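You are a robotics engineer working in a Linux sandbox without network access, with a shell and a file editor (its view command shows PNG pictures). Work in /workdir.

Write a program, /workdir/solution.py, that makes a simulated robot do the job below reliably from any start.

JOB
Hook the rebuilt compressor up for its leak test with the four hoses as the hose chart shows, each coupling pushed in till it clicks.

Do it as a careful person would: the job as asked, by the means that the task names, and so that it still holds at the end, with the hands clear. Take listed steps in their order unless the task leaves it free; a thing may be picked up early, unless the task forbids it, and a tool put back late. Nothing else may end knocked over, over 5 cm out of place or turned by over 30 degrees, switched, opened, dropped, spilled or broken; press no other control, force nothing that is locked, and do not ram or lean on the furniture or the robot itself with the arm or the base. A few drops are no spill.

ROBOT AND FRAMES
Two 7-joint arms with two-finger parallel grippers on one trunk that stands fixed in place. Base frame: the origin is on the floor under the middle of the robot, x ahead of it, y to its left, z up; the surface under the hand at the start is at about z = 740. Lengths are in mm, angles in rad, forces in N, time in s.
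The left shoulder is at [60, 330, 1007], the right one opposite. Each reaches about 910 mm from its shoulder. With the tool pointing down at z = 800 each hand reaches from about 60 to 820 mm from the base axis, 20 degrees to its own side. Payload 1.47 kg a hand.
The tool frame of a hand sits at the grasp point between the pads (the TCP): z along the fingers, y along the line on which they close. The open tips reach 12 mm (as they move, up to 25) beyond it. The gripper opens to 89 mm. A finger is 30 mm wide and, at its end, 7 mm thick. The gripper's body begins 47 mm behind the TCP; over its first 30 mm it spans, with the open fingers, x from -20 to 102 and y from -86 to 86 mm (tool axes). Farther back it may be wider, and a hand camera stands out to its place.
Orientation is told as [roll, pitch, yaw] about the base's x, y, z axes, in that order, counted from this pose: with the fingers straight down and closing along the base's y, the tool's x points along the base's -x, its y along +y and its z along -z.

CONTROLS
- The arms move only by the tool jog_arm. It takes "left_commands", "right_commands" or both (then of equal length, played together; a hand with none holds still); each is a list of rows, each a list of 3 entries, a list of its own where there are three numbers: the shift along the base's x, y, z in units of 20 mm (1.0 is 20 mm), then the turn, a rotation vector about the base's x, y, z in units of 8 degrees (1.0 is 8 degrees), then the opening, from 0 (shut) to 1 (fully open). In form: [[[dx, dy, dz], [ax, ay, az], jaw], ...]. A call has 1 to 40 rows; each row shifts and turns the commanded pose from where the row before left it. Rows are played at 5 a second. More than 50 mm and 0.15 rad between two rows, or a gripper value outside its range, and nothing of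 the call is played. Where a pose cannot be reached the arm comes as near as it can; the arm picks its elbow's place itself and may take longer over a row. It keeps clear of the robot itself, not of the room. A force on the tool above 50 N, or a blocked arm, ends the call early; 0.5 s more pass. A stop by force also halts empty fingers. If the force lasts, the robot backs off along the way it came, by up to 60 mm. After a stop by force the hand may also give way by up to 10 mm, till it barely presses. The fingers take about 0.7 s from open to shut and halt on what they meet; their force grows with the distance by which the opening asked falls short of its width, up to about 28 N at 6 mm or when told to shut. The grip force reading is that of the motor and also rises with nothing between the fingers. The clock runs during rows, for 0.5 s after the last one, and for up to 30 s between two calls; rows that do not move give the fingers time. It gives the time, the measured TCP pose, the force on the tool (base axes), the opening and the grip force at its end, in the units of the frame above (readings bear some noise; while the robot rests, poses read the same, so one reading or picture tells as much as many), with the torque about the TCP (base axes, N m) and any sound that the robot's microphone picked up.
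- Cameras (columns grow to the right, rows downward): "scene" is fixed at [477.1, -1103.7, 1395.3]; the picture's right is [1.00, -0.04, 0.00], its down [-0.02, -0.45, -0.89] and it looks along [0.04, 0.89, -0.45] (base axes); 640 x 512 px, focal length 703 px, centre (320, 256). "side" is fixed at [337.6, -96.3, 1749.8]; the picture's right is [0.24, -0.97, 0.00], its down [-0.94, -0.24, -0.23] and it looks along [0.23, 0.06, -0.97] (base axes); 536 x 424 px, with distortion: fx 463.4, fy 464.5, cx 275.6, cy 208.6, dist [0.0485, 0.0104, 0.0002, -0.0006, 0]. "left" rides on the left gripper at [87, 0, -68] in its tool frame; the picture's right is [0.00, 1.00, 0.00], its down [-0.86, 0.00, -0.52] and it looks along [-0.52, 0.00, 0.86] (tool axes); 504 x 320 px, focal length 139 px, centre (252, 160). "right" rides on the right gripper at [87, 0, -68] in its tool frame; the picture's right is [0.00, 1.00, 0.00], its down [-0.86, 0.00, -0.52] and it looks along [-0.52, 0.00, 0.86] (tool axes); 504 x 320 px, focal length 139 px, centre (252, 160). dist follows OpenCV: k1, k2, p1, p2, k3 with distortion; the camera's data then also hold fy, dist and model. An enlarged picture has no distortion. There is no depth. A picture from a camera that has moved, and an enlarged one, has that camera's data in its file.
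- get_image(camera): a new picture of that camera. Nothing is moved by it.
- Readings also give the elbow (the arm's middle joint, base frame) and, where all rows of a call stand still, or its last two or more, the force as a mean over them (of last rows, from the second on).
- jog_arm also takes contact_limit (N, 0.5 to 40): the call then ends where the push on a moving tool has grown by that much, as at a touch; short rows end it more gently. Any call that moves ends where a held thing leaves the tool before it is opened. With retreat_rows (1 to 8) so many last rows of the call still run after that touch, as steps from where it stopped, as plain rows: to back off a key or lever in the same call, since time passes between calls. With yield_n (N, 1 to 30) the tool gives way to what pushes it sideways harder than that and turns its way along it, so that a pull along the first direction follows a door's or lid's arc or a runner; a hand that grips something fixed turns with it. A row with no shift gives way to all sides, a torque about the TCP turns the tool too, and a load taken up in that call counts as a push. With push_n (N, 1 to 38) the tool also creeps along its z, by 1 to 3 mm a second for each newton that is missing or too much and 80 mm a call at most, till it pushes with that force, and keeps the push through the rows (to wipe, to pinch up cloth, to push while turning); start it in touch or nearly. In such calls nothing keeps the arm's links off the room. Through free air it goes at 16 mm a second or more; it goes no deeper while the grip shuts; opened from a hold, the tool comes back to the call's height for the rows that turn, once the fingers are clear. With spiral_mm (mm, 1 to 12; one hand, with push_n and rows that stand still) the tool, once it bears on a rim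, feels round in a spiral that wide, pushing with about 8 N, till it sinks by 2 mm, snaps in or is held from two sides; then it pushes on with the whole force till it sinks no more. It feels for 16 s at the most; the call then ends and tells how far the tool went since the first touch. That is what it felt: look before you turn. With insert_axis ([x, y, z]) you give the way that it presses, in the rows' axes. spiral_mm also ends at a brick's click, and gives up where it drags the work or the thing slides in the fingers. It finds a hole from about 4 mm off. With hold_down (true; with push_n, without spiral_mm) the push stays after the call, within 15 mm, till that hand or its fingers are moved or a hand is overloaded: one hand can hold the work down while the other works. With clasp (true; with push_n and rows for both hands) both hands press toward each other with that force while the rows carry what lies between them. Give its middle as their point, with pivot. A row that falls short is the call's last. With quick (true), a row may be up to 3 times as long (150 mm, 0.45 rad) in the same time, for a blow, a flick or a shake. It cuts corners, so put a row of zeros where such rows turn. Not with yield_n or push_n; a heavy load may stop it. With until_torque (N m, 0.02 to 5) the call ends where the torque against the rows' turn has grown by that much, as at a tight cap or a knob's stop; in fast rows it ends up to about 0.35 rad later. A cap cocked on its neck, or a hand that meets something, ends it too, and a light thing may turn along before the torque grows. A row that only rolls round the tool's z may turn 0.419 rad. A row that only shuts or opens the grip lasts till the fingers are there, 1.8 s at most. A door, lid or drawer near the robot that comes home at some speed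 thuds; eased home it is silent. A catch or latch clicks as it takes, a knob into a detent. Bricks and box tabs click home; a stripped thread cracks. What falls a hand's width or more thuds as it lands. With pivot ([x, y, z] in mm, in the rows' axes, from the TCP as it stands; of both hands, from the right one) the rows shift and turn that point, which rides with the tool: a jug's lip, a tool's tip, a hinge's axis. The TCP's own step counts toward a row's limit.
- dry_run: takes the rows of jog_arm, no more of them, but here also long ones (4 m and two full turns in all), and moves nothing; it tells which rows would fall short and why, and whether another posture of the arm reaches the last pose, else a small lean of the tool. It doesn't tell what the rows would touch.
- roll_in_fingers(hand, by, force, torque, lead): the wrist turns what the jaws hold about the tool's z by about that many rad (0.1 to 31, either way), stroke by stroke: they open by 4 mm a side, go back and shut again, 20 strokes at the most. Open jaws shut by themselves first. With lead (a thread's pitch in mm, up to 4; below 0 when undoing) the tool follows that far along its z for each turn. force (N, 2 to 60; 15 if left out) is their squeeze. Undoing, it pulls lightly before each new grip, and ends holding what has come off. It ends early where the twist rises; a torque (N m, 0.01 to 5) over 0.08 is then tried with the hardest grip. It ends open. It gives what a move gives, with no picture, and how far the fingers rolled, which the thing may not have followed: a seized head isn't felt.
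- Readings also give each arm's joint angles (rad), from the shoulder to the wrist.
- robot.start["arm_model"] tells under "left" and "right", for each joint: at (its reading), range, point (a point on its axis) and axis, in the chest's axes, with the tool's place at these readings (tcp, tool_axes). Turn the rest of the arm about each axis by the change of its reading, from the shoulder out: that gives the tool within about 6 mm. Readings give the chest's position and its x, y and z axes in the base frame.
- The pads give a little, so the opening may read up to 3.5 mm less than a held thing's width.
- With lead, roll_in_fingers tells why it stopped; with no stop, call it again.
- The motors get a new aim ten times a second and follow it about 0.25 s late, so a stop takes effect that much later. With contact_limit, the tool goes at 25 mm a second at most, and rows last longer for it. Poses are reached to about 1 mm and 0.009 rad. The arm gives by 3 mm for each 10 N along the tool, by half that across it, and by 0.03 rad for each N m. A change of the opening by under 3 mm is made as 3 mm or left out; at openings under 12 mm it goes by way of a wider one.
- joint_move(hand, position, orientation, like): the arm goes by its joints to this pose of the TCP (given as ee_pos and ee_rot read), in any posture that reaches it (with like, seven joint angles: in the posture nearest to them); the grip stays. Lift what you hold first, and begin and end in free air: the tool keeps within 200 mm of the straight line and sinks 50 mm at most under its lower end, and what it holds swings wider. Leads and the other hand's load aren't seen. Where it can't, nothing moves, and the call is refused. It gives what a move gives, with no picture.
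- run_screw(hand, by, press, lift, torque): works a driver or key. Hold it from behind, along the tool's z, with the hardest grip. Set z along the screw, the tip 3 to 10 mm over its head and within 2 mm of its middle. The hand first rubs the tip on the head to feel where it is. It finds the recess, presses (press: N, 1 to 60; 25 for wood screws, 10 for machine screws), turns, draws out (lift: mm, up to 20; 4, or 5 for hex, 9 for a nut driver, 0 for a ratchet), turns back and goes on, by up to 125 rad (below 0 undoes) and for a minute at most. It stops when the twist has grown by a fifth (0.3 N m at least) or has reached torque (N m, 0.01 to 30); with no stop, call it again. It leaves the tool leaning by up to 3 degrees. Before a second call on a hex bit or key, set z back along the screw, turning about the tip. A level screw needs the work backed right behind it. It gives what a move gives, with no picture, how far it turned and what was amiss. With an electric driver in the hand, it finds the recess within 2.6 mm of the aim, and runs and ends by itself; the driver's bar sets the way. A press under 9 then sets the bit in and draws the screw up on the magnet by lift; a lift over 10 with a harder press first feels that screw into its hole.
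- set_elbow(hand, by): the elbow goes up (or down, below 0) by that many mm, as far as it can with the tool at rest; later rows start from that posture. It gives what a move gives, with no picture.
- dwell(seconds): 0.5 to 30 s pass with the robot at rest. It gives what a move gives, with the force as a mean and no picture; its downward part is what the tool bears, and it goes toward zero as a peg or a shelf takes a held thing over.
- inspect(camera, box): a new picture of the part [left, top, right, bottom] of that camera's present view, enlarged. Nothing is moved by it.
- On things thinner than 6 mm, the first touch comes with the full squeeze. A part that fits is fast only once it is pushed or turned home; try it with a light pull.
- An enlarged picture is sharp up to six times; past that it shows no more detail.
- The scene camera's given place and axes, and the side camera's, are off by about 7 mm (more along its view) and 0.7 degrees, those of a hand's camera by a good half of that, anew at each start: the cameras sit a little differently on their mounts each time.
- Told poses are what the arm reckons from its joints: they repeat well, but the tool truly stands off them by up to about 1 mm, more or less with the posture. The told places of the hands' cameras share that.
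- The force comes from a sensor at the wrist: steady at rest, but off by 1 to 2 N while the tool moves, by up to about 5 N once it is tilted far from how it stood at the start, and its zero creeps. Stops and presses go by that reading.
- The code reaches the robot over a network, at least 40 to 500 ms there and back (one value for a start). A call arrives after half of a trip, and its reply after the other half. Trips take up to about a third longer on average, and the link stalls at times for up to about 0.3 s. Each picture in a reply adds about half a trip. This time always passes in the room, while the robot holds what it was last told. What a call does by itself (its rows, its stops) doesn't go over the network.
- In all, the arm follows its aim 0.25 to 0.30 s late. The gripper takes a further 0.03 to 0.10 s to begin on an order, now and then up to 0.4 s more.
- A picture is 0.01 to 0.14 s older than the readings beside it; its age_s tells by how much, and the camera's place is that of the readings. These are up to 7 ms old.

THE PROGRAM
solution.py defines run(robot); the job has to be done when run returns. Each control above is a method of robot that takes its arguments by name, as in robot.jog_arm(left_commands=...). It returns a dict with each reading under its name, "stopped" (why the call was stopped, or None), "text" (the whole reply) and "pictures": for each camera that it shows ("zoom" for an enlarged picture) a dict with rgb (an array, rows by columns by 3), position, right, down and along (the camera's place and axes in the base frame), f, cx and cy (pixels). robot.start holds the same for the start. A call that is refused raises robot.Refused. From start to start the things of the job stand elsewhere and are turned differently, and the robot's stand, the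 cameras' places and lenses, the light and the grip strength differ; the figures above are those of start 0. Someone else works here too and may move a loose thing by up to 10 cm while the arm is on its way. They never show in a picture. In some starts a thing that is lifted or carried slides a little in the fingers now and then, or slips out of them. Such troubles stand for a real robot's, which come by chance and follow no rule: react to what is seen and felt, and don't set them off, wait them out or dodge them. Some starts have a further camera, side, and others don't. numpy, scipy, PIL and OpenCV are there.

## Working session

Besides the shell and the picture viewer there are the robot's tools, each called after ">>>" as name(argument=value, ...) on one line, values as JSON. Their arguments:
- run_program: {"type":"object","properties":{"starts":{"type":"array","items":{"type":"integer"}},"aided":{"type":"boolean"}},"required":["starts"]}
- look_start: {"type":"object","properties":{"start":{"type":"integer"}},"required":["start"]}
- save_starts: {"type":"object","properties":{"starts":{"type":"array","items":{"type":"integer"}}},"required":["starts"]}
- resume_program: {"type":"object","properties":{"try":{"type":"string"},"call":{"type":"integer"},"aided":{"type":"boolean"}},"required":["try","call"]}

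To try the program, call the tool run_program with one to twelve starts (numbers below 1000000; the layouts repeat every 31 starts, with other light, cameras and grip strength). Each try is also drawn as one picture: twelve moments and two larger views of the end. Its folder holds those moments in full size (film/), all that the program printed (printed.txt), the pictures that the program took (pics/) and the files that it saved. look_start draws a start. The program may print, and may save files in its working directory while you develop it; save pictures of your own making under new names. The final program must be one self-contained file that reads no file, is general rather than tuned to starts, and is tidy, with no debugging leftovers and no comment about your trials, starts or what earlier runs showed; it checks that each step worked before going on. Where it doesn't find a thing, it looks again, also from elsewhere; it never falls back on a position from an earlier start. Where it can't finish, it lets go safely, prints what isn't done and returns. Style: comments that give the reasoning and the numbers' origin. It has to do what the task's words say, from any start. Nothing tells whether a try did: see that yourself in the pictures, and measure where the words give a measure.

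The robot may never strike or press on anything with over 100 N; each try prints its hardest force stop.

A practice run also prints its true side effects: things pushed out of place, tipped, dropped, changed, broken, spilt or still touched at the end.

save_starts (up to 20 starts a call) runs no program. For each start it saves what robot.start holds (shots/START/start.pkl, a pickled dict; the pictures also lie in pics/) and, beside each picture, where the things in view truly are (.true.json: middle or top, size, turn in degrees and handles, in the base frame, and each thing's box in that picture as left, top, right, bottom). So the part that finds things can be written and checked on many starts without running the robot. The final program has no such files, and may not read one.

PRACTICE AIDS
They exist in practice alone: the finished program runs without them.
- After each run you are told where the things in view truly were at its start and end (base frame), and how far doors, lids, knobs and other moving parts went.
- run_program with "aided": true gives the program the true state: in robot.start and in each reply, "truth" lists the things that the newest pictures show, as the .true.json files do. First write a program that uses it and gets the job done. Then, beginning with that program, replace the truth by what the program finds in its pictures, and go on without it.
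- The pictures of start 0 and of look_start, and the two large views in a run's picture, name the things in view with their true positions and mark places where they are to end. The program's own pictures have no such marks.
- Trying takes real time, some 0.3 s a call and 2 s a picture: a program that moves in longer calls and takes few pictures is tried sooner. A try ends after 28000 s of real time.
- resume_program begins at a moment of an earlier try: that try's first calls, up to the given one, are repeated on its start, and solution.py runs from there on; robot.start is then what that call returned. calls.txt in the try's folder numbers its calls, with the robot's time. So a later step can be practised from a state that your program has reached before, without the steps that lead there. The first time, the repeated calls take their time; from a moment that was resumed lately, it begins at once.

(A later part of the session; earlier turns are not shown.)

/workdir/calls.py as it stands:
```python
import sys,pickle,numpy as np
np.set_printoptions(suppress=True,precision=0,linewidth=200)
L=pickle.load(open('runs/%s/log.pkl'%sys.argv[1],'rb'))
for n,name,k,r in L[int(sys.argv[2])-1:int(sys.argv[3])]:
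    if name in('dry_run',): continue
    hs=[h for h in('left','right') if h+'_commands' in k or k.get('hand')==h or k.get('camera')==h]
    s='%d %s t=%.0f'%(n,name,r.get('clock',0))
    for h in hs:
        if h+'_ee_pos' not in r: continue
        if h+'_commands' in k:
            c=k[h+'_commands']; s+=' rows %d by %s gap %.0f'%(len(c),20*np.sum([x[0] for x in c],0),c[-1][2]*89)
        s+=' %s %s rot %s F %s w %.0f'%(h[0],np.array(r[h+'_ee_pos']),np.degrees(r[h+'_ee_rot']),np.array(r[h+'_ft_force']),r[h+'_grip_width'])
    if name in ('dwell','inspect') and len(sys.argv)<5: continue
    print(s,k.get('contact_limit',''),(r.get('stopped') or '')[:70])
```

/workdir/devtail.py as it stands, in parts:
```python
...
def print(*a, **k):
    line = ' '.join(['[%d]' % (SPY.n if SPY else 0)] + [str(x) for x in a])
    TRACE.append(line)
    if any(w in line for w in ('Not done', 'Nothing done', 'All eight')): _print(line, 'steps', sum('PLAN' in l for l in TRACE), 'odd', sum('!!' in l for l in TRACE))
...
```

>>> run_program(starts=[106,95,105,100,113,93,99,120,122,96,94,110], aided=true)

```text
start 106: the program ran to its end; ended at 987 s after 449 calls; force stops 0; side effects: none; picture: runs/022_start106/film.png
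truly, at the start (base frame, mm): green hose middle [549.0, 85.0, 745.0]; green coupling middle [536.0, -127.0, 748.0], turned 13.0 degrees; green coupling middle [550.0, 297.0, 748.0], turned -158.0 degrees; yellow hose middle [452.0, 158.0, 745.0]; yellow coupling middle [451.0, -109.0, 748.0], turned 16.0 degrees; yellow coupling middle [453.0, 426.0, 748.0], turned -159.0 degrees; blue hose middle [583.0, -31.0, 745.0]; blue coupling middle [607.0, 215.0, 748.0], turned -158.0 degrees; blue coupling middle [556.0, -277.0, 748.0], turned 16.0 degrees; red hose middle [513.0, 51.0, 745.0]; red coupling middle [498.0, 308.0, 748.0], turned -156.0 degrees; red coupling middle [528.0, -206.0, 748.0], turned 23.0 degrees; sight glass middle [525.0, 475.0, 758.0], turned -90.0 degrees; high-side valve middle [585.0, 475.0, 766.0], turned -90.0 degrees
truly, at the end (base frame, mm): green hose middle [676.0, 164.0, 924.0]; green coupling middle [675.0, 125.0, 804.0], turned 95.0 degrees; green coupling middle [675.0, 220.0, 823.0], turned -160.0 degrees; yellow hose middle [684.0, 199.0, 956.0]; yellow coupling middle [675.0, 75.0, 804.0], turned -180.0 degrees; yellow coupling middle [675.0, 335.0, 856.0], turned -63.0 degrees; blue hose middle [685.0, -89.0, 965.0]; blue coupling middle [675.0, 25.0, 804.0], turned -176.0 degrees; blue coupling middle [675.0, -226.0, 902.0], turned 63.0 degrees; red hose middle [687.0, -137.0, 970.0]; red coupling middle [675.0, -25.0, 804.0], turned -179.0 degrees; red coupling middle [675.0, -274.0, 902.0], turned 65.0 degrees; sight glass middle [525.0, 475.0, 758.0], turned -90.0 degrees; high-side valve middle [585.0, 475.0, 766.0], turned -90.0 degrees; high-side gauge middle [660.0, 475.0, 792.0], turned -90.0 degrees; high-side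 handwheel middle [490.0, 585.0, 748.0], turned 90.0 degrees
[449] All eight couplings have clicked in. steps 8 odd 0

start 95: the program ran to its end; ended at 1181 s after 497 calls; force stops 0; side effects: none; picture: runs/022_start95/film.png
truly, at the start (base frame, mm): green hose middle [537.0, 221.0, 748.0]; green coupling middle [592.0, 16.0, 749.0], turned -158.0 degrees; green coupling middle [499.0, 430.0, 748.0], turned -173.0 degrees; yellow hose middle [555.0, 196.0, 745.0]; yellow coupling middle [534.0, -71.0, 748.0], turned 25.0 degrees; yellow coupling middle [556.0, 462.0, 748.0], turned -135.0 degrees; blue hose middle [607.0, 134.0, 745.0]; blue coupling middle [602.0, 382.0, 748.0], turned -156.0 degrees; blue coupling middle [613.0, -113.0, 748.0], turned 23.0 degrees; red hose middle [506.0, 21.0, 745.0]; red coupling middle [490.0, 278.0, 748.0], turned -145.0 degrees; red coupling middle [513.0, -236.0, 748.0], turned 20.0 degrees; sight glass middle [525.0, 525.0, 758.0], turned -90.0 degrees
truly, at the end (base frame, mm): green hose middle [677.0, 216.0, 924.0]; green coupling middle [675.0, 175.0, 804.0], turned 105.0 degrees; green coupling middle [675.0, 270.0, 823.0], turned -115.0 degrees; yellow hose middle [684.0, 249.0, 956.0]; yellow coupling middle [675.0, 125.0, 804.0], turned -169.0 degrees; yellow coupling middle [675.0, 385.0, 856.0], turned -54.0 degrees; blue hose middle [686.0, -40.0, 964.0]; blue coupling middle [675.0, 75.0, 804.0], turned -172.0 degrees; blue coupling middle [675.0, -176.0, 902.0], turned 42.0 degrees; red hose middle [688.0, -86.0, 970.0]; red coupling middle [675.0, 25.0, 804.0], turned -174.0 degrees; red coupling middle [675.0, -224.0, 902.0], turned 60.0 degrees; sight glass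 middle [525.0, 525.0, 758.0], turned -90.0 degrees; high-side valve middle [585.0, 525.0, 766.0], turned -90.0 degrees; high-side gauge middle [660.0, 525.0, 792.0], turned -90.0 degrees; suction cap middle [505.0, -580.0, 748.0], turned 90.0 degrees
[497] All eight couplings have clicked in. steps 10 odd 1

start 105: the program ran to its end; ended at 1250 s after 560 calls; force stops 0; side effects: none; picture: runs/022_start105/film.png
truly, at the start (base frame, mm): green hose middle [603.0, 54.0, 745.0]; green coupling middle [613.0, -158.0, 748.0], turned 18.0 degrees; green coupling middle [592.0, 267.0, 748.0], turned -165.0 degrees; yellow hose middle [462.0, 184.0, 745.0]; yellow coupling middle [468.0, -84.0, 748.0], turned 17.0 degrees; yellow coupling middle [457.0, 451.0, 748.0], turned -157.0 degrees; blue hose middle [546.0, 88.0, 745.0]; blue coupling middle [536.0, 333.0, 748.0], turned -138.0 degrees; blue coupling middle [501.0, -152.0, 748.0], turned -5.0 degrees; red hose middle [565.0, -42.0, 747.0]; red coupling middle [519.0, 211.0, 748.0], turned 56.0 degrees; red coupling middle [610.0, -296.0, 748.0], turned 36.0 degrees; sight glass middle [525.0, 475.0, 758.0], turned -90.0 degrees; high-side valve middle [585.0, 475.0, 766.0], turned -90.0 degrees; high-side gauge middle [660.0, 475.0, 792.0], turned -90.0 degrees
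truly, at the end (base frame, mm): green hose middle [680.0, 164.0, 924.0]; green coupling middle [675.0, 125.0, 804.0], turned 136.0 degrees; green coupling middle [675.0, 220.0, 823.0], turned -160.0 degrees; yellow hose middle [685.0, 199.0, 956.0]; yellow coupling middle [675.0, 75.0, 804.0], turned -173.0 degrees; yellow coupling middle [675.0, 335.0, 856.0], turned -72.0 degrees; blue hose middle [688.0, -90.0, 964.0]; blue coupling middle [675.0, 25.0, 804.0], turned -176.0 degrees; blue coupling middle [675.0, -226.0, 902.0], turned 71.0 degrees; red hose middle [682.0, -138.0, 972.0]; red coupling middle [675.0, -25.0, 805.0], turned 177.0 degrees; red coupling middle [675.0, -274.0, 902.0], turned 80.0 degrees; sight glass middle [525.0, 475.0, 758.0], turned -90.0 degrees; high-side valve middle [585.0, 475.0, 766.0], turned -90.0 degrees; high-side gauge middle [660.0, 475.0, 792.0], turned -90.0 degrees; high-side handwheel middle [490.0, 585.0, 748.0], turned 90.0 degrees
[560] All eight couplings have clicked in. steps 12 odd 3

start 100: the program ran to its end; ended at 1514 s after 671 calls; force stops 0; side effects: none; picture: runs/022_start100/film.png
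truly, at the start (base frame, mm): green hose middle [630.0, 147.0, 745.0]; green coupling middle [611.0, -65.0, 748.0], turned 15.0 degrees; green coupling middle [651.0, 358.0, 748.0], turned -158.0 degrees; yellow hose middle [500.0, 144.0, 745.0]; yellow coupling middle [464.0, -121.0, 748.0], turned 8.0 degrees; yellow coupling middle [537.0, 409.0, 748.0], turned -166.0 degrees; blue hose middle [631.0, 190.0, 747.0]; blue coupling middle [559.0, 427.0, 748.0], turned -160.0 degrees; blue coupling middle [688.0, -51.0, 748.0], turned -165.0 degrees; red hose middle [515.0, 42.0, 745.0]; red coupling middle [560.0, 296.0, 748.0], turned -157.0 degrees; red coupling middle [463.0, -210.0, 748.0], turned 8.0 degrees; sight glass middle [575.0, 525.0, 758.0], turned -90.0 degrees; high-side valve middle [635.0, 525.0, 766.0], turned -90.0 degrees; high-side gauge middle [710.0, 525.0, 792.0], turned -90.0 degrees; high-side handwheel middle [540.0, 635.0, 748.0], turned 90.0 degrees
truly, at the end (base frame, mm): green hose middle [734.0, 216.0, 924.0]; green coupling middle [725.0, 175.0, 804.0], turned -164.0 degrees; green coupling middle [725.0, 270.0, 823.0], turned -126.0 degrees; yellow hose middle [725.0, 243.0, 956.0]; yellow coupling middle [725.0, 125.0, 804.0], turned 96.0 degrees; yellow coupling middle [725.0, 385.0, 856.0], turned -160.0 degrees; blue hose middle [735.0, -38.0, 965.0]; blue coupling middle [725.0, 75.0, 804.0], turned 100.0 degrees; blue coupling middle [725.0, -176.0, 902.0], turned 156.0 degrees; red hose middle [739.0, -87.0, 970.0]; red coupling middle [725.0, 25.0, 804.0], turned -172.0 degrees; red coupling middle [725.0, -224.0, 902.0], turned 35.0 degrees; sight glass middle [575.0, 525.0, 758.0], turned -90.0 degrees; suction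 cap middle [555.0, -580.0, 748.0], turned 90.0 degrees; high-side valve middle [635.0, 525.0, 766.0], turned -90.0 degrees; high-side gauge middle [710.0, 525.0, 792.0], turned -90.0 degrees
[671] All eight couplings have clicked in. steps 14 odd 2

start 113: the program ran to its end; ended at 1101 s after 497 calls; force stops 0; side effects: none; picture: runs/022_start113/film.png
truly, at the start (base frame, mm): green hose middle [620.0, 79.0, 749.0]; green coupling middle [650.0, -132.0, 748.0], turned 4.0 degrees; green coupling middle [567.0, 283.0, 748.0], turned 22.0 degrees; yellow hose middle [432.0, 50.0, 745.0]; yellow coupling middle [430.0, -218.0, 748.0], turned 32.0 degrees; yellow coupling middle [435.0, 317.0, 748.0], turned -145.0 degrees; blue hose middle [547.0, 2.0, 745.0]; blue coupling middle [453.0, 227.0, 748.0], turned -120.0 degrees; blue coupling middle [579.0, -239.0, 748.0], turned 13.0 degrees; red hose middle [601.0, 69.0, 748.0]; red coupling middle [627.0, 322.0, 748.0], turned 180.0 degrees; red coupling middle [523.0, -175.0, 748.0], turned 157.0 degrees; sight glass middle [525.0, 475.0, 758.0], turned -90.0 degrees; high-side valve middle [585.0, 475.0, 766.0], turned -90.0 degrees; high-side gauge middle [660.0, 475.0, 792.0], turned -90.0 degrees
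truly, at the end (base frame, mm): green hose middle [676.0, 167.0, 925.0]; green coupling middle [675.0, 125.0, 804.0], turned -90.0 degrees; green coupling middle [675.0, 220.0, 823.0], turned 64.0 degrees; yellow hose middle [685.0, 199.0, 956.0]; yellow coupling middle [675.0, 75.0, 804.0], turned 179.0 degrees; yellow coupling middle [675.0, 335.0, 856.0], turned -30.0 degrees; blue hose middle [690.0, -89.0, 964.0]; blue coupling middle [675.0, 25.0, 804.0], turned -176.0 degrees; blue coupling middle [675.0, -226.0, 902.0], turned 104.0 degrees; red hose middle [684.0, -137.0, 971.0]; red coupling middle [675.0, -25.0, 804.0], turned -179.0 degrees; red coupling middle [675.0, -274.0, 902.0], turned 63.0 degrees; sight glass middle [525.0, 475.0, 758.0], turned -90.0 degrees; high-side valve middle [585.0, 475.0, 766.0], turned -90.0 degrees; high-side gauge middle [660.0, 475.0, 792.0], turned -90.0 degrees; high-side handwheel middle [490.0, 585.0, 748.0], turned 90.0 degrees
[497] All eight couplings have clicked in. steps 10 odd 0

start 93: the program ran to its end; ended at 1066 s after 471 calls; force stops 0; side effects: none; picture: runs/022_start93/film.png
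truly, at the start (base frame, mm): green hose middle [541.0, 84.0, 745.0]; green coupling middle [549.0, -128.0, 748.0], turned 16.0 degrees; green coupling middle [534.0, 297.0, 748.0], turned -164.0 degrees; yellow hose middle [446.0, -28.0, 745.0]; yellow coupling middle [431.0, -295.0, 748.0], turned 13.0 degrees; yellow coupling middle [461.0, 240.0, 748.0], turned -162.0 degrees; blue hose middle [584.0, 45.0, 745.0]; blue coupling middle [605.0, 292.0, 748.0], turned -167.0 degrees; blue coupling middle [564.0, -202.0, 748.0], turned 9.0 degrees; red hose middle [496.0, -68.0, 745.0]; red coupling middle [508.0, 189.0, 748.0], turned -165.0 degrees; red coupling middle [484.0, -325.0, 748.0], turned 12.0 degrees; sight glass middle [525.0, 425.0, 758.0], turned -90.0 degrees; high-side valve middle [585.0, 425.0, 766.0], turned -90.0 degrees; high-side gauge middle [660.0, 425.0, 792.0], turned -90.0 degrees
truly, at the end (base frame, mm): green hose middle [675.0, 114.0, 924.0]; green coupling middle [675.0, 75.0, 804.0], turned 83.0 degrees; green coupling middle [675.0, 171.0, 823.0], turned -164.0 degrees; yellow hose middle [684.0, 149.0, 956.0]; yellow coupling middle [675.0, 25.0, 804.0], turned 179.0 degrees; yellow coupling middle [675.0, 285.0, 856.0], turned -58.0 degrees; blue hose middle [682.0, -136.0, 965.0]; blue coupling middle [675.0, -25.0, 804.0], turned -180.0 degrees; blue coupling middle [675.0, -275.0, 902.0], turned 108.0 degrees; red hose middle [689.0, -187.0, 970.0]; red coupling middle [675.0, -75.0, 804.0], turned -179.0 degrees; red coupling middle [676.0, -324.0, 902.0], turned 58.0 degrees; sight glass middle [525.0, 425.0, 758.0], turned -90.0 degrees; high-side valve middle [585.0, 425.0, 766.0], turned -90.0 degrees; high-side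 handwheel middle [490.0, 535.0, 748.0], turned 90.0 degrees; high-side gauge middle [660.0, 425.0, 792.0], turned -90.0 degrees
[471] All eight couplings have clicked in. steps 9 odd 0

start 99: the program ran to its end; ended at 1146 s after 519 calls; force stops 0; side effects: none; picture: runs/022_start99/film.png
truly, at the start (base frame, mm): green hose middle [565.0, 115.0, 745.0]; green coupling middle [542.0, -96.0, 748.0], turned 13.0 degrees; green coupling middle [600.0, 324.0, 748.0], turned -166.0 degrees; yellow hose middle [484.0, 44.0, 747.0]; yellow coupling middle [484.0, -223.0, 748.0], turned -88.0 degrees; yellow coupling middle [503.0, 311.0, 748.0], turned -164.0 degrees; blue hose middle [620.0, 43.0, 764.0]; blue coupling middle [694.0, 258.0, 841.0], turned -91.0 degrees; blue coupling middle [578.0, -197.0, 748.0], turned -7.0 degrees; red hose middle [476.0, -97.0, 745.0]; red coupling middle [544.0, 151.0, 748.0], turned -173.0 degrees; red coupling middle [428.0, -350.0, 748.0], turned 21.0 degrees; sight glass middle [525.0, 425.0, 758.0], turned -90.0 degrees; high-side valve middle [585.0, 425.0, 766.0], turned -90.0 degrees; high-side gauge middle [660.0, 425.0, 792.0], turned -90.0 degrees
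truly, at the end (base frame, mm): green hose middle [675.0, 115.0, 924.0]; green coupling middle [675.0, 75.0, 804.0], turned 93.0 degrees; green coupling middle [675.0, 171.0, 823.0], turned -165.0 degrees; yellow hose middle [685.0, 149.0, 956.0]; yellow coupling middle [675.0, 25.0, 804.0], turned 179.0 degrees; yellow coupling middle [675.0, 285.0, 856.0], turned -65.0 degrees; blue hose middle [679.0, -133.0, 965.0]; blue coupling middle [675.0, -24.0, 804.0], turned -147.0 degrees; blue coupling middle [675.0, -276.0, 902.0], turned 160.0 degrees; red hose middle [688.0, -188.0, 970.0]; red coupling middle [675.0, -75.0, 804.0], turned -180.0 degrees; red coupling middle [675.0, -324.0, 902.0], turned 45.0 degrees; sight glass middle [525.0, 425.0, 758.0], turned -90.0 degrees; high-side valve middle [585.0, 425.0, 766.0], turned -90.0 degrees; high-side handwheel middle [490.0, 535.0, 748.0], turned 90.0 degrees; high-side gauge middle [660.0, 425.0, 792.0], turned -90.0 degrees
[519] All eight couplings have clicked in. steps 10 odd 0

start 120: the program ran to its end; ended at 1622 s after 636 calls; force stops 0; side effects: none; picture: runs/022_start120/film.png
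truly, at the start (base frame, mm): green hose middle [619.0, 98.0, 764.0]; green coupling middle [666.0, -107.0, 772.0], turned 3.0 degrees; green coupling middle [576.0, 306.0, 748.0], turned 13.0 degrees; yellow hose middle [499.0, 95.0, 745.0]; yellow coupling middle [547.0, -168.0, 748.0], turned 33.0 degrees; yellow coupling middle [451.0, 358.0, 748.0], turned -137.0 degrees; blue hose middle [619.0, -1.0, 745.0]; blue coupling middle [609.0, 246.0, 748.0], turned -154.0 degrees; blue coupling middle [626.0, -249.0, 748.0], turned 26.0 degrees; red hose middle [457.0, 24.0, 745.0]; red coupling middle [448.0, 281.0, 748.0], turned -152.0 degrees; red coupling middle [465.0, -234.0, 748.0], turned 21.0 degrees; sight glass middle [525.0, 475.0, 758.0], turned -90.0 degrees; high-side valve middle [585.0, 475.0, 766.0], turned -90.0 degrees; high-side gauge middle [660.0, 475.0, 792.0], turned -90.0 degrees
truly, at the end (base frame, mm): green hose middle [680.0, 163.0, 925.0]; green coupling middle [675.0, 125.0, 804.0], turned -139.0 degrees; green coupling middle [675.0, 220.0, 823.0], turned 134.0 degrees; yellow hose middle [678.0, 192.0, 956.0]; yellow coupling middle [676.0, 75.0, 804.0], turned 107.0 degrees; yellow coupling middle [675.0, 335.0, 856.0], turned -159.0 degrees; blue hose middle [683.0, -89.0, 965.0]; blue coupling middle [675.0, 25.0, 804.0], turned 139.0 degrees; blue coupling middle [674.0, -226.0, 902.0], turned 123.0 degrees; red hose middle [688.0, -137.0, 970.0]; red coupling middle [675.0, -25.0, 804.0], turned -179.0 degrees; red coupling middle [675.0, -274.0, 902.0], turned 60.0 degrees; sight glass middle [525.0, 475.0, 758.0], turned -90.0 degrees; high-side valve middle [585.0, 475.0, 766.0], turned -90.0 degrees; high-side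 gauge middle [660.0, 475.0, 792.0], turned -90.0 degrees; high-side handwheel middle [490.0, 585.0, 748.0], turned 90.0 degrees
[636] All eight couplings have clicked in. steps 13 odd 2

start 122: the program ran to its end; ended at 1606 s after 615 calls; force stops 0; side effects: none; picture: runs/022_start122/film.png
truly, at the start (base frame, mm): green hose middle [655.0, -282.0, 845.0]; green coupling middle [766.0, -446.0, 842.0], turned -65.0 degrees; green coupling middle [535.0, -135.0, 761.0], turned 126.0 degrees; yellow hose middle [431.0, 49.0, 745.0]; yellow coupling middle [379.0, -213.0, 748.0], turned 4.0 degrees; yellow coupling middle [485.0, 311.0, 748.0], turned -169.0 degrees; blue hose middle [555.0, -50.0, 749.0]; blue coupling middle [580.0, 191.0, 748.0], turned -177.0 degrees; blue coupling middle [458.0, -273.0, 748.0], turned 147.0 degrees; red hose middle [531.0, -163.0, 745.0]; red coupling middle [517.0, 93.0, 748.0], turned -169.0 degrees; red coupling middle [562.0, -418.0, 748.0], turned 25.0 degrees; sight glass middle [525.0, 375.0, 758.0], turned -90.0 degrees; high-side valve middle [585.0, 375.0, 766.0], turned -90.0 degrees; high-side gauge middle [660.0, 375.0, 792.0], turned -90.0 degrees
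truly, at the end (base frame, mm): green hose middle [672.0, 71.0, 925.0]; green coupling middle [674.0, 25.0, 804.0], turned -70.0 degrees; green coupling middle [675.0, 121.0, 823.0], turned 7.0 degrees; yellow hose middle [683.0, 98.0, 956.0]; yellow coupling middle [675.0, -25.0, 804.0], turned 176.0 degrees; yellow coupling middle [675.0, 235.0, 856.0], turned -61.0 degrees; blue hose middle [686.0, -189.0, 965.0]; blue coupling middle [675.0, -75.0, 804.0], turned -180.0 degrees; blue coupling middle [675.0, -326.0, 902.0], turned 63.0 degrees; red hose middle [688.0, -237.0, 971.0]; red coupling middle [675.0, -125.0, 804.0], turned 171.0 degrees; red coupling middle [675.0, -374.0, 902.0], turned 79.0 degrees; sight glass middle [525.0, 375.0, 758.0], turned -90.0 degrees; high-side handwheel middle [490.0, 485.0, 748.0], turned 90.0 degrees; high-side valve middle [585.0, 375.0, 766.0], turned -90.0 degrees; high-side gauge middle [660.0, 375.0, 792.0], turned -90.0 degrees
[615] All eight couplings have clicked in. steps 13 odd 1

start 96: the program ran to its end; ended at 1069 s after 453 calls; force stops 0; side effects: none; picture: runs/022_start96/film.png
truly, at the start (base frame, mm): green hose middle [510.0, 240.0, 749.0]; green coupling middle [368.0, 86.0, 748.0], turned 132.0 degrees; green coupling middle [613.0, 424.0, 748.0], turned 157.0 degrees; yellow hose middle [520.0, 156.0, 745.0]; yellow coupling middle [561.0, -108.0, 748.0], turned 15.0 degrees; yellow coupling middle [458.0, 416.0, 748.0], turned -138.0 degrees; blue hose middle [586.0, 23.0, 745.0]; blue coupling middle [605.0, 270.0, 748.0], turned -161.0 degrees; blue coupling middle [567.0, -224.0, 748.0], turned 14.0 degrees; red hose middle [490.0, 183.0, 748.0];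 red coupling middle [554.0, 429.0, 748.0], turned -22.0 degrees; red coupling middle [481.0, -72.0, 748.0], turned 3.0 degrees; sight glass middle [525.0, 525.0, 758.0], turned -90.0 degrees; high-side valve middle [585.0, 525.0, 766.0], turned -90.0 degrees; high-side gauge middle [660.0, 525.0, 792.0], turned -90.0 degrees; high-side handwheel middle [490.0, 635.0, 748.0], turned 90.0 degrees
truly, at the end (base frame, mm): green hose middle [681.0, 214.0, 924.0]; green coupling middle [675.0, 174.0, 804.0], turned -165.0 degrees; green coupling middle [675.0, 270.0, 823.0], turned -146.0 degrees; yellow hose middle [686.0, 248.0, 956.0]; yellow coupling middle [675.0, 125.0, 804.0], turned -169.0 degrees; yellow coupling middle [675.0, 385.0, 856.0], turned -76.0 degrees; blue hose middle [690.0, -40.0, 964.0]; blue coupling middle [675.0, 75.0, 804.0], turned -171.0 degrees; blue coupling middle [675.0, -176.0, 902.0], turned 64.0 degrees; red hose middle [683.0, -88.0, 971.0]; red coupling middle [675.0, 25.0, 804.0], turned 139.0 degrees; red coupling middle [675.0, -224.0, 902.0], turned 82.0 degrees; sight glass middle [525.0, 525.0, 758.0], turned -90.0 degrees; high-side valve middle [585.0, 525.0, 766.0], turned -90.0 degrees; high-side gauge middle [660.0, 525.0, 792.0], turned -90.0 degrees; suction cap middle [505.0, -580.0, 748.0], turned 90.0 degrees
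[452] All eight couplings have clicked in. steps 8 odd 0

start 94: the program ran to its end; ended at 953 s after 446 calls; force stops 0; side effects: none; picture: runs/022_start94/film.png
truly, at the start (base frame, mm): green hose middle [561.0, 25.0, 745.0]; green coupling middle [575.0, -187.0, 748.0], turned 28.0 degrees; green coupling middle [546.0, 237.0, 748.0], turned -155.0 degrees; yellow hose middle [453.0, 77.0, 745.0]; yellow coupling middle [400.0, -183.0, 748.0], turned -4.0 degrees; yellow coupling middle [462.0, 343.0, 748.0], turned -153.0 degrees; blue hose middle [589.0, -82.0, 745.0]; blue coupling middle [585.0, 165.0, 748.0], turned -162.0 degrees; blue coupling middle [593.0, -330.0, 748.0], turned 13.0 degrees; red hose middle [485.0, -94.0, 745.0]; red coupling middle [506.0, 163.0, 748.0], turned -172.0 degrees; red coupling middle [464.0, -350.0, 748.0], turned 5.0 degrees; sight glass middle [525.0, 425.0, 758.0], turned -90.0 degrees; high-side valve middle [585.0, 425.0, 766.0], turned -90.0 degrees; high-side gauge middle [660.0, 425.0, 792.0], turned -90.0 degrees
truly, at the end (base frame, mm): green hose middle [676.0, 115.0, 924.0]; green coupling middle [675.0, 75.0, 804.0], turned 86.0 degrees; green coupling middle [675.0, 171.0, 823.0], turned -164.0 degrees; yellow hose middle [684.0, 149.0, 956.0]; yellow coupling middle [675.0, 25.0, 804.0], turned 180.0 degrees; yellow coupling middle [675.0, 285.0, 856.0], turned -61.0 degrees; blue hose middle [689.0, -140.0, 964.0]; blue coupling middle [675.0, -25.0, 804.0], turned -180.0 degrees; blue coupling middle [675.0, -276.0, 902.0], turned 68.0 degrees; red hose middle [683.0, -186.0, 971.0]; red coupling middle [675.0, -75.0, 804.0], turned -180.0 degrees; red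 coupling middle [675.0, -324.0, 902.0], turned 60.0 degrees; sight glass middle [525.0, 425.0, 758.0], turned -90.0 degrees; high-side valve middle [585.0, 425.0, 766.0], turned -90.0 degrees; high-side handwheel middle [490.0, 535.0, 748.0], turned 90.0 degrees; high-side gauge middle [660.0, 425.0, 792.0], turned -90.0 degrees
[446] All eight couplings have clicked in. steps 8 odd 0

start 110: the program ran to its end; ended at 1274 s after 540 calls; force stops 0; side effects: none; picture: runs/022_start110/film.png
truly, at the start (base frame, mm): green hose middle [620.0, 53.0, 745.0]; green coupling middle [610.0, -159.0, 748.0], turned 9.0 degrees; green coupling middle [613.0, 265.0, 748.0], turned -153.0 degrees; yellow hose middle [449.0, 130.0, 745.0]; yellow coupling middle [445.0, -137.0, 748.0], turned 15.0 degrees; yellow coupling middle [454.0, 398.0, 748.0], turned -159.0 degrees; blue hose middle [594.0, -85.0, 745.0]; blue coupling middle [603.0, 163.0, 748.0], turned -164.0 degrees; blue coupling middle [586.0, -332.0, 748.0], turned 12.0 degrees; red hose middle [533.0, -66.0, 745.0]; red coupling middle [540.0, 191.0, 748.0], turned -164.0 degrees; red coupling middle [526.0, -324.0, 748.0], turned 13.0 degrees; sight glass middle [525.0, 425.0, 758.0], turned -90.0 degrees; high-side valve middle [585.0, 425.0, 766.0], turned -90.0 degrees; high-side gauge middle [660.0, 425.0, 792.0], turned -90.0 degrees
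truly, at the end (base frame, mm): green hose middle [679.0, 113.0, 924.0]; green coupling middle [675.0, 75.0, 804.0], turned 124.0 degrees; green coupling middle [675.0, 170.0, 823.0], turned -164.0 degrees; yellow hose middle [685.0, 150.0, 956.0]; yellow coupling middle [675.0, 25.0, 804.0], turned 179.0 degrees; yellow coupling middle [675.0, 285.0, 856.0], turned -34.0 degrees; blue hose middle [676.0, -134.0, 965.0]; blue coupling middle [675.0, -25.0, 804.0], turned -140.0 degrees; blue coupling middle [675.0, -276.0, 902.0], turned 160.0 degrees; red hose middle [687.0, -187.0, 970.0]; red coupling middle [675.0, -75.0, 804.0], turned -179.0 degrees; red coupling middle [675.0, -324.0, 902.0], turned 64.0 degrees; sight glass middle [525.0, 425.0, 758.0], turned -90.0 degrees; high-side valve middle [585.0, 425.0, 766.0], turned -90.0 degrees; high-side handwheel middle [490.0, 535.0, 748.0], turned 90.0 degrees; high-side gauge middle [660.0, 425.0, 792.0], turned -90.0 degrees
[540] All eight couplings have clicked in. steps 11 odd 1
```

```bash
cd /workdir; cp -r src src_v7; for r in 100 120 122 105; do echo "== $r"; grep -E "PLAN|!!|out of|False" runs/022_start$r/trace.txt | sed -E 's/stopped in row ([0-9]+) \((left|right) hand\): /r\1 /; s/the force on the tool changed by as much as was asked.*/touch/; s/; the commanded.*//; s/PLAN //; s/ +!! jog_arm//; s/ bent.*//' | cut -c1-150 | tr '\n' ';'; echo; done; python3 stats.py 022 | cut -c1-170
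```

```text
== 100
[73] left red HIGH Grip 84;[120] right red D Grip 3;[168] left yellow VAC Grip 93;[177] ['r4 the held thing left the tool;[198] left blue LOW Rake 101;[224] left green GAS Grip 107;[273] left green N2 Grip 12;[319] left blue LOW Rake 103;[345] left blue LOW Rake 97;[371] left yellow INLET Grip 102;[418] left yellow VAC Grip 4;[466] right blue S Rake 139;[492] left blue LOW Grip 73;[509] push 26.4/4 26.4/7 26.4/11 26.5/15 [-2.8  1.9 14.7] False astray;[521] push 24.6/0 23.3/4 23.3/8 23.3/11 23.4/15 [-4.4  2.2 15.2] False astray;[546] push 23.8/0 20.2/0 20.0/3 19.8/8 19.2/11 19.0/13 18.7/18 18.4/21 18.4/24 18.4/28 18.2/31 17.9/34 16.5/36 14.3/36 11.2/36 7.6/36 6.7/38 6.5/42 [-;[559] ['heard: thud'];[579] left blue LOW Grip 78;[626] right blue S Grip 3;
== 120
[73] out of reach left GAS 66;[76] right green GAS Grip 66;[108] left green N2 Grip 76;[154] out of reach right GAS 20;[157] out of reach right GAS 24;[160] out of reach right GAS 25;[163] out of reach right GAS 26;[166] left green GAS Grip 27;[194] out of reach right GAS 35;[197] out of reach right GAS 39;[200] out of reach right GAS 40;[203] out of reach right GAS 41;[206] left green GAS Grip 43;[213] ['r10 touch;[234] right green GAS Rake 43;[260] out of reach right GAS 9;[263] out of reach right GAS 13;[266] out of reach right GAS 15;[269] left green GAS Grip 17;[286] push 24.0/2 24.0/6 24.0/10 24.0/14 [-0.7  0.6 14.2] False astray;[328] left yellow INLET Grip 96;[376] left yellow VAC Grip 11;[422] left red HIGH Grip 87;[471] right red D Grip 4;[516] left blue LOW Rake 111;[519] ['r9 touch;[542] left blue LOW Grip 74;[591] right blue S Grip 4;
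== 122
[73] right yellow VAC Grip 95;[119] left yellow INLET Grip 19;[166] right red HIGH Grip 106;[214] right red D Grip 4;[262] left blue LOW Rake 137;[265] ['r9 touch;[288] right green N2 Grip 159;[320] right green N2 Grip 164;[352] right green GAS Rake 102;[378] right green N2 Grip 66;[402] push 40.8/-0 37.6/-0 34.6/-0 32.2/-0 29.0/-0 25.9/-0 24.7/3 24.7/6 24.7/9 24.6/13 24.6/18 [-3.5 -2.7 17.9] False astray;[448] right green GAS Grip 15;[496] right blue S Rake 143;[522] left blue LOW Grip 78;[570] right blue S Grip 4;
== 105
[73] right green GAS Grip 78;[84] held [-6.94  0.   22.6 ] 0.26 seen None None hole None ERR [-2.34 -1.52  3.14] tilt 0/47 !! swung;[108] left yellow VAC Grip 90;[154] left yellow INLET Grip 11;[202] right green GAS Rake 107;[228] left red HIGH Grip 80;[237] ['r5 the held thing left the tool;[258] left green N2 Rake 110;[284] left blue LOW Grip 112;[332] right blue S Grip 8;[361]    !! joint_move ['heard: thud'];[379] left green N2 Grip 79;[423] left green GAS Grip 20;[470] right red HIGH Grip 179;[515] right red D Grip 4;
022_start100 [553] shoulder width 0.0 [-0.1  0.2 -1.1] [ 0.    0.12 -0.26]
022_start100 [557] shoulder width 0.0 [-0.1  0.  -0.9] [0.   0.22 0.24]
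022_start120 [73] out of reach left GAS 66
022_start120 [154] out of reach right GAS 20
022_start120 [157] out of reach right GAS 24
022_start120 [160] out of reach right GAS 25
022_start120 [163] out of reach right GAS 26
022_start120 [194] out of reach right GAS 35
022_start120 [197] out of reach right GAS 39
022_start120 [200] out of reach right GAS 40
022_start120 [203] out of reach right GAS 41
022_start120 [260] out of reach right GAS 9
022_start120 [263] out of reach right GAS 13
022_start120 [266] out of reach right GAS 15
neg runs/022_start120 [304] pu [3.04, -1.23, -2.04, 1.68, 0.95, -1.31, -1.16]
022_start96 [442]    REFUSED joint_move it found no way there; nothing moved
snap [16.0, 18.0, 22.5, 28.0, 32.0]
wrist [819.0, 826.5, 852.5, 928.5, 939.0]
eased [[0.1, 0.5, 1.6, 3.4, 38.1], [1.3, 2.6, 3.4, 4.6, 5.0]]
herr [[-2.5, -1.3, -0.5, 0.7, 3.3], [-1.5, -0.6, 0.2, 1.0, 1.8], [-2.0, -0.1, 0.9, 2.3, 3.6]]
low [949.0, 954.2, 982.4, 988.0, 994.9]
q5 [-3.1, -2.9, -2.8, -2.6, 1.0]
```

```bash
cd /workdir && python3 - <<'E'
import glob,re,numpy as np
S=[];A=[]
for f in sorted(glob.glob('runs/01[6-9]_*/trace.txt')+glob.glob('runs/02[12]_*/trace.txt')):
    if '019_start17' in f: continue
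    for l in open(f):
        m=re.match(r'\[(\d+)\] push (.*?) \[.*?\] (True|False)',l)
        if not m: continue
        T=np.array([x.split('/') for x in m[2].split()],float)
        b=T[T[:,1]>2.5]; k=T[T[:,1]>13]
        if len(b) and len(k): (S if m[3]=='True' else A).append((b[0,0]-k[0,0],b[0,0],k[0,0],f[5:-10],m[1],m[2]))
S.sort(); print(len(S),'sunk',np.percentile([s[0] for s in S],[0,1,3,10,50,100]),'h13',np.percentile([s[2] for s in S],[0,1,10,50,90,99,100]),'bear',np.percentile([s[1] for s in S],[0,1,10,50,90,100]))
for s in S[:12]: print('%.1f'%s[0],s[3],s[4],s[5][:110])
print('failed in range'); 
for s in A:
    if 13<s[2]<20 or s[0]>2: print('%.1f'%s[0],s[3],s[4],s[5][:130])
E
sed -n '/^\[492\] PLAN/,/^\[559/p' runs/022_start100/trace.txt | grep -E "pick|width|held|score|eased" | cut -c1-170
```

```text
517 sunk [-0.2    0.016  0.3    4.2    4.9    8.   ] h13 [13.    13.816 15.2   16.5   17.6   19.068 21.7  ] bear [16.9 17.  19.9 21.3 23.1 26.1]
-0.2 017_start17 154 17.0/5 17.0/9 17.2/12 17.2/16 12.6/16
-0.1 017_start17 445 17.0/4 17.0/7 17.1/11 17.1/14 17.1/17 16.8/21 16.1/24 11.1/21
0.0 017_start17 690 16.9/3 17.0/7 16.9/12 16.9/15 16.5/18 16.0/21 15.7/24 15.0/26 10.0/23
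0.0 017_start15 310 17.0/4 17.1/8 17.1/11 17.0/14 17.0/18 16.7/21 11.9/18
0.0 017_start17 100 17.0/4 17.0/9 17.0/12 17.0/16 12.8/15
0.0 017_start18 216 17.0/4 17.1/8 17.1/12 17.0/16 16.8/20 16.0/23 11.8/21
0.1 017_start15 101 17.0/4 16.9/8 16.9/12 16.9/16 16.7/20 12.6/18
0.1 017_start17 383 17.0/5 17.0/9 16.9/14 16.7/17 16.2/21 15.9/23 11.5/22
0.1 017_start18 278 17.0/4 17.0/7 17.0/10 16.9/14 16.6/15 15.9/20 15.5/23 15.2/25 11.2/23
0.1 017_start18 595 17.0/4 17.0/8 17.0/10 16.9/15 16.8/18 16.4/22 16.1/25 11.7/23
0.1 017_start15 416 17.1/3 17.1/7 17.0/10 17.0/14 16.9/18 16.5/21 11.3/19
0.1 017_start18 160 17.1/4 17.1/8 17.2/12 17.0/16 16.3/20 15.3/22 14.5/25 10.6/24
failed in range
4.6 017_start15 89 23.3/-0 21.8/2 20.5/5 17.7/5 17.4/9 16.8/12 15.9/16 15.3/18
4.8 017_start15 145 23.5/0 21.6/0 20.5/3 19.4/7 18.9/9 15.9/8 15.7/14 15.4/15 14.9/19
0.5 017_start15 165 17.1/4 17.0/7 16.8/11 16.6/14 16.7/17 16.2/20 16.0/23 15.5/25 15.4/28 15.1/31 15.1/35 14.8/38 14.5/40 14.4/3
4.9 017_start15 208 23.7/-0 22.0/3 21.3/6 20.7/8 19.8/11 17.2/11 17.1/14 16.6/17
4.2 017_start15 297 24.1/-0 22.1/2 21.4/5 20.6/7 17.8/8 17.6/10 17.2/14 16.3/17 15.9/20
4.6 017_start15 355 25.1/2 23.5/4 22.7/8 19.5/8 19.3/11 18.9/15 18.5/18
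4.6 017_start15 403 23.8/-0 21.2/0 19.7/2 18.5/6 15.1/6 14.8/9 14.9/11 13.9/15 13.4/19
5.2 017_start15 458 23.7/-0 21.8/3 21.4/6 20.3/9 17.7/10 17.2/13 16.6/18
4.9 017_start15 543 24.5/0 22.1/3 21.5/6 20.8/9 20.2/11 17.3/11 17.2/15 16.7/19
4.8 017_start15 641 24.8/-0 22.2/1 21.3/5 20.3/7 17.5/9 17.0/12 16.5/14 15.9/18
4.7 017_start15 737 24.8/-0 23.5/4 22.7/7 21.7/10 19.3/10 18.8/14 18.4/18
5.5 017_start17 90 23.8/0 21.4/3 20.4/5 17.7/6 17.0/10 16.4/12 15.9/16 15.2/19
5.3 017_start17 143 24.3/0 22.1/3 21.4/5 20.4/8 17.7/9 17.2/12 16.8/15 16.5/18
4.5 017_start17 224 24.5/-0 22.2/2 21.1/5 20.0/8 19.5/12 17.0/13 16.6/16 16.1/20
6.7 017_start17 283 24.1/0 23.2/4 23.2/8 23.2/12 17.6/8 17.1/11 16.5/14 16.1/17 15.3/20
5.3 017_start17 371 24.3/-0 22.3/3 21.1/6 20.6/9 17.7/10 17.0/14 16.6/17
4.5 017_start17 431 23.7/0 22.3/2 20.5/4 20.1/7 19.3/9 16.6/11 16.3/12 16.0/16 15.2/20
4.5 017_start17 489 24.2/0 21.9/1 21.1/5 20.4/8 19.7/10 17.1/12 16.6/15 16.1/18
5.3 017_start17 675 24.1/0 22.3/6 21.6/7 20.7/9 19.9/11 17.4/11 17.0/16 16.8/19
6.2 017_start18 90 24.3/2 22.7/5 22.0/5 19.5/9 18.9/11 16.7/13 16.5/16 16.1/19
4.9 017_start18 146 24.4/1 23.2/4 22.1/7 21.1/10 18.6/10 18.3/14 17.5/18
4.9 017_start18 203 24.8/0 22.6/3 21.8/6 20.8/9 17.9/10 17.7/14 17.3/16 16.8/20
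4.2 017_start18 263 24.9/0 22.4/2 21.6/5 21.0/7 17.8/8 17.7/11 17.4/14 17.1/17
4.8 017_start18 321 24.5/1 22.6/4 21.9/6 21.4/8 18.2/9 18.3/11 17.8/14 17.3/18
5.5 017_start18 369 24.2/0 22.3/3 21.2/5 20.7/7 18.2/8 17.4/12 16.8/14 16.1/18
4.7 017_start18 413 23.9/0 22.3/2 21.1/6 20.4/8 17.6/8 16.9/13 16.4/15 15.9/19
4.5 017_start18 465 24.4/1 22.8/4 22.4/7 21.4/11 18.6/12 18.3/15 17.9/18
5.2 017_start18 581 23.6/1 22.5/3 21.5/6 20.9/9 17.9/10 17.7/13 17.3/15 16.8/19
3.2 021_start64 417 23.2/3 22.6/6 21.9/7 20.0/8 20.0/14 20.0/19 20.0/23 19.7/27 14.2/22 13.6/25 12.4/28 11.9/30 10.1/33 9.7/36 9.7/41 9.8/44
0.8 021_start75 104 23.2/-0 20.6/1 17.5/0 15.0/3 14.4/5 14.3/11 14.2/15 14.0/17 13.9/21 13.9/26 13.8/29 13.7/34 13.7/38 13.7/41 13.6/45
1.3 022_start100 546 23.8/0 20.2/0 20.0/3 19.8/8 19.2/11 19.0/13 18.7/18 18.4/21 18.4/24 18.4/28 18.2/31 17.9/34 16.5/36 14.3/36 11.2/36 7.6/36 6.7/38 
[498] pick left [ 0.   -0.01 -1.  ] 0.26 28.0 [-0.41  1.41  0.32] [-0.51  0.86  0.02] [0.04 0.1 ] ERR [ 0.24  0.28 -1.45] tilt 90/90
[500] width 16.3 [ 0.5 -1.2  2.1] [ 0.2  -0.34  1.07] depth -0.4
[503] score 0.93 slide 3.6 tip -0.10 doubt 0.57
[503] held [-6.33  0.   23.66] 0.26 seen [-3.8   0.   26.22] 0.16 hole [0.15 0.59 0.  ] ERR [2.78 0.38 3.16] tilt 6/22 
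[503] score 0.93 slide 3.6 tip -0.10 doubt 0.57
[511] eased [ 2.07  0.8  26.39] [0.7 0.3 2.8] [ 0.32  0.05 -0.2 ]
[514] score 1.29 slide -1.0 tip -0.10 doubt 0.47
[514] held [-6.26  0.   28.77] 0.16 seen [-6.98  0.   28.08] 0.06 hole None ERR [ 3.29  0.5  -0.91] tilt 7/18 
[514] score 1.29 slide -1.0 tip -0.10 doubt 0.47
[523] eased [ 2.93 -0.34 23.3 ] [ 0.1 -0.6  3.4] [0.05 0.24 0.16]
[526] score 1.82 slide -1.8 tip -0.10 doubt 0.33
[526] held [-6.8  0.  27.9] 0.06 seen [-8.09  0.   26.64] -0.04 hole [-0.19  0.44  0.  ] ERR [ 2.25  0.19 -0.94] tilt 13/18 
[526] score 1.82 slide -1.8 tip -0.10 doubt 0.33
[549] eased [8.34 1.46 6.58] [2.7 0.3 2.7] [ 0.27  0.05 -0.37]
[553] shoulder width 0.0 [-0.1  0.2 -1.1] [ 0.    0.12 -0.26]
[557] shoulder width 0.0 [-0.1  0.  -0.9] [0.   0.22 0.24]
```

```bash
cd /workdir && python3 calls.py 022_start120 83 88 | cut -c1-170; python3 calls.py 022_start120 173 177 | cut -c1-170; python3 calls.py 022_start120 277 283 | cut -c1-170; echo; python3 calls.py 022_start122 295 299 | cut -c1-170;  python3 calls.py 022_start122 386 392 | cut -c1-170; python3 calls.py 022_start96 438 444 | cut -c1-170
```

```text
83 jog_arm t=162 rows 11 by [ 37.   7. -23.] gap 28 r [ 648. -101.  784.] rot [ 58.   2. -91.] F [-3.  1.  0.] w 28 10 
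84 jog_arm t=164 rows 2 by [0. 0. 0.] gap 0 r [ 648. -101.  784.] rot [ 58.   2. -91.] F [-3.  1.  0.] w 18  
85 jog_arm t=179 rows 23 by [ 19. 225.  70.] gap 0 r [626. 123. 867.] rot [   1.   75. -179.] F [-2.  2. -1.] w 18 15.0 
86 jog_arm t=191 rows 15 by [  22. -224.  -80.] gap 0 r [ 648. -100.  787.] rot [ 58.   2. -91.] F [-3.  1. -0.] w 17 10 
87 jog_arm t=193 rows 2 by [0. 0. 0.] gap 32 r [ 649. -101.  788.] rot [ 58.   2. -91.] F [-3.  1.  0.] w 32  
88 jog_arm t=207 rows 18 by [-153.  -18.  262.] gap 32 r [ 496. -119. 1049.] rot [ 58.   6. -87.] F [-3.  2. -0.] w 32 15.0 
173 jog_arm t=412 rows 10 by [ 30.  10. -31.] gap 22 l [631. -82. 780.] rot [  32.   35. -115.] F [-6. -3.  4.] w 22 10 
174 jog_arm t=428 rows 20 by [-135.   37.  270.] gap 22 l [ 500.  -40. 1050.] rot [  32.   36. -114.] F [-0.  0.  1.] w 22 15.0 
175 jog_arm t=432 rows 12 by [-70. 460.  30.] gap 28 l [ 431.  420. 1079.] rot [ -0.  28. 180.] F [-0. -0.  1.] w 28  
176 joint_move t=438 l [ 430.  419. 1080.] rot [  0.  28. 180.] F [-0.  0.  1.] w 28  
177 jog_arm t=441 rows 7 by [ -75. -220. -104.] gap 28 l [355. 200. 977.] rot [ -0.  33. 180.] F [-0.  0.  1.] w 28  
277 jog_arm t=706 rows 2 by [0. 0. 0.] gap 0 l [559. -41. 775.] rot [  53.   32. -162.] F [-1.  1.  1.] w 18  
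278 jog_arm t=721 rows 19 by [127. 168.  86.] gap 0 l [686. 127. 860.] rot [  -1.   55. -169.] F [-0. -0.  1.] w 18 15.0 
281 jog_arm t=725 rows 5 by [-23.  -5. -23.] gap 0 l [663. 123. 837.] rot [   0.   52. -168.] F [-0. -0.  1.] w 18 15.0 
283 jog_arm t=728 rows 3 by [ 0.  0. -3.] gap 0 l [663. 123. 835.] rot [   0.   52. -168.] F [-0. -0.  3.] w 18  

295 jog_arm t=722 rows 11 by [ 18.   3. -42.] gap 28 r [ 533. -152.  776.] rot [-18.  14. 142.] F [ 0. -1.  0.] w 28 10 
296 jog_arm t=724 rows 2 by [0. 0. 0.] gap 0 r [ 533. -152.  776.] rot [-18.  14. 142.] F [-0. -1.  0.] w 17  
297 jog_arm t=742 rows 25 by [132. 271.  98.] gap 0 r [659. 119. 875.] rot [ -0.  75. 180.] F [-1. -1.  0.] w 17 15.0 
298 jog_arm t=758 rows 19 by [-126. -270.  -96.] gap 0 r [ 532. -152.  780.] rot [-18.  14. 142.] F [ 0. -0.  0.] w 17 10 
299 jog_arm t=759 rows 2 by [0. 0. 0.] gap 32 r [ 532. -152.  780.] rot [-18.  14. 142.] F [ 0. -1.  0.] w 32  
386 jog_arm t=1019 rows 2 by [0. 0. 0.] gap 0 r [ 519. -114.  769.] rot [ -0. -15. 129.] F [-0. -0. -0.] w 16  
387 jog_arm t=1036 rows 24 by [145. 234. 105.] gap 0 r [663. 118. 874.] rot [   0.   75. -180.] F [-0. -1.  0.] w 16 15.0 
390 jog_arm t=1040 rows 4 by [ -9.   1. -24.] gap 0 r [662. 118. 868.] rot [   0.   75. -180.] F [-1. -1.  0.] w 16 15.0 
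392 jog_arm t=1043 rows 3 by [ 0.  0. -3.] gap 0 r [661. 118. 864.] rot [   0.   75. -180.] F [-0. -1. -0.] w 16  
439 jog_arm t=1022 rows 6 by [ 20. 199.  31.] gap 28 l [487. 380. 920.] rot [ -1.  53. 180.] F [ 0. -0.  1.] w 28 15.0 
442 jog_arm t=1026 rows 5 by [-57.  40. 160.] gap 28 l [ 430.  420. 1080.] rot [   1.   28. -180.] F [ 1. -0.  1.] w 28  
443 set_elbow t=1027 l [ 430.  420. 1080.] rot [   0.   28. -180.] F [0. 0. 1.] w 28  
444 joint_move t=1032 l [ 430.  420. 1080.] rot [   0.   28. -180.] F [0. 1. 1.] w 28  
```

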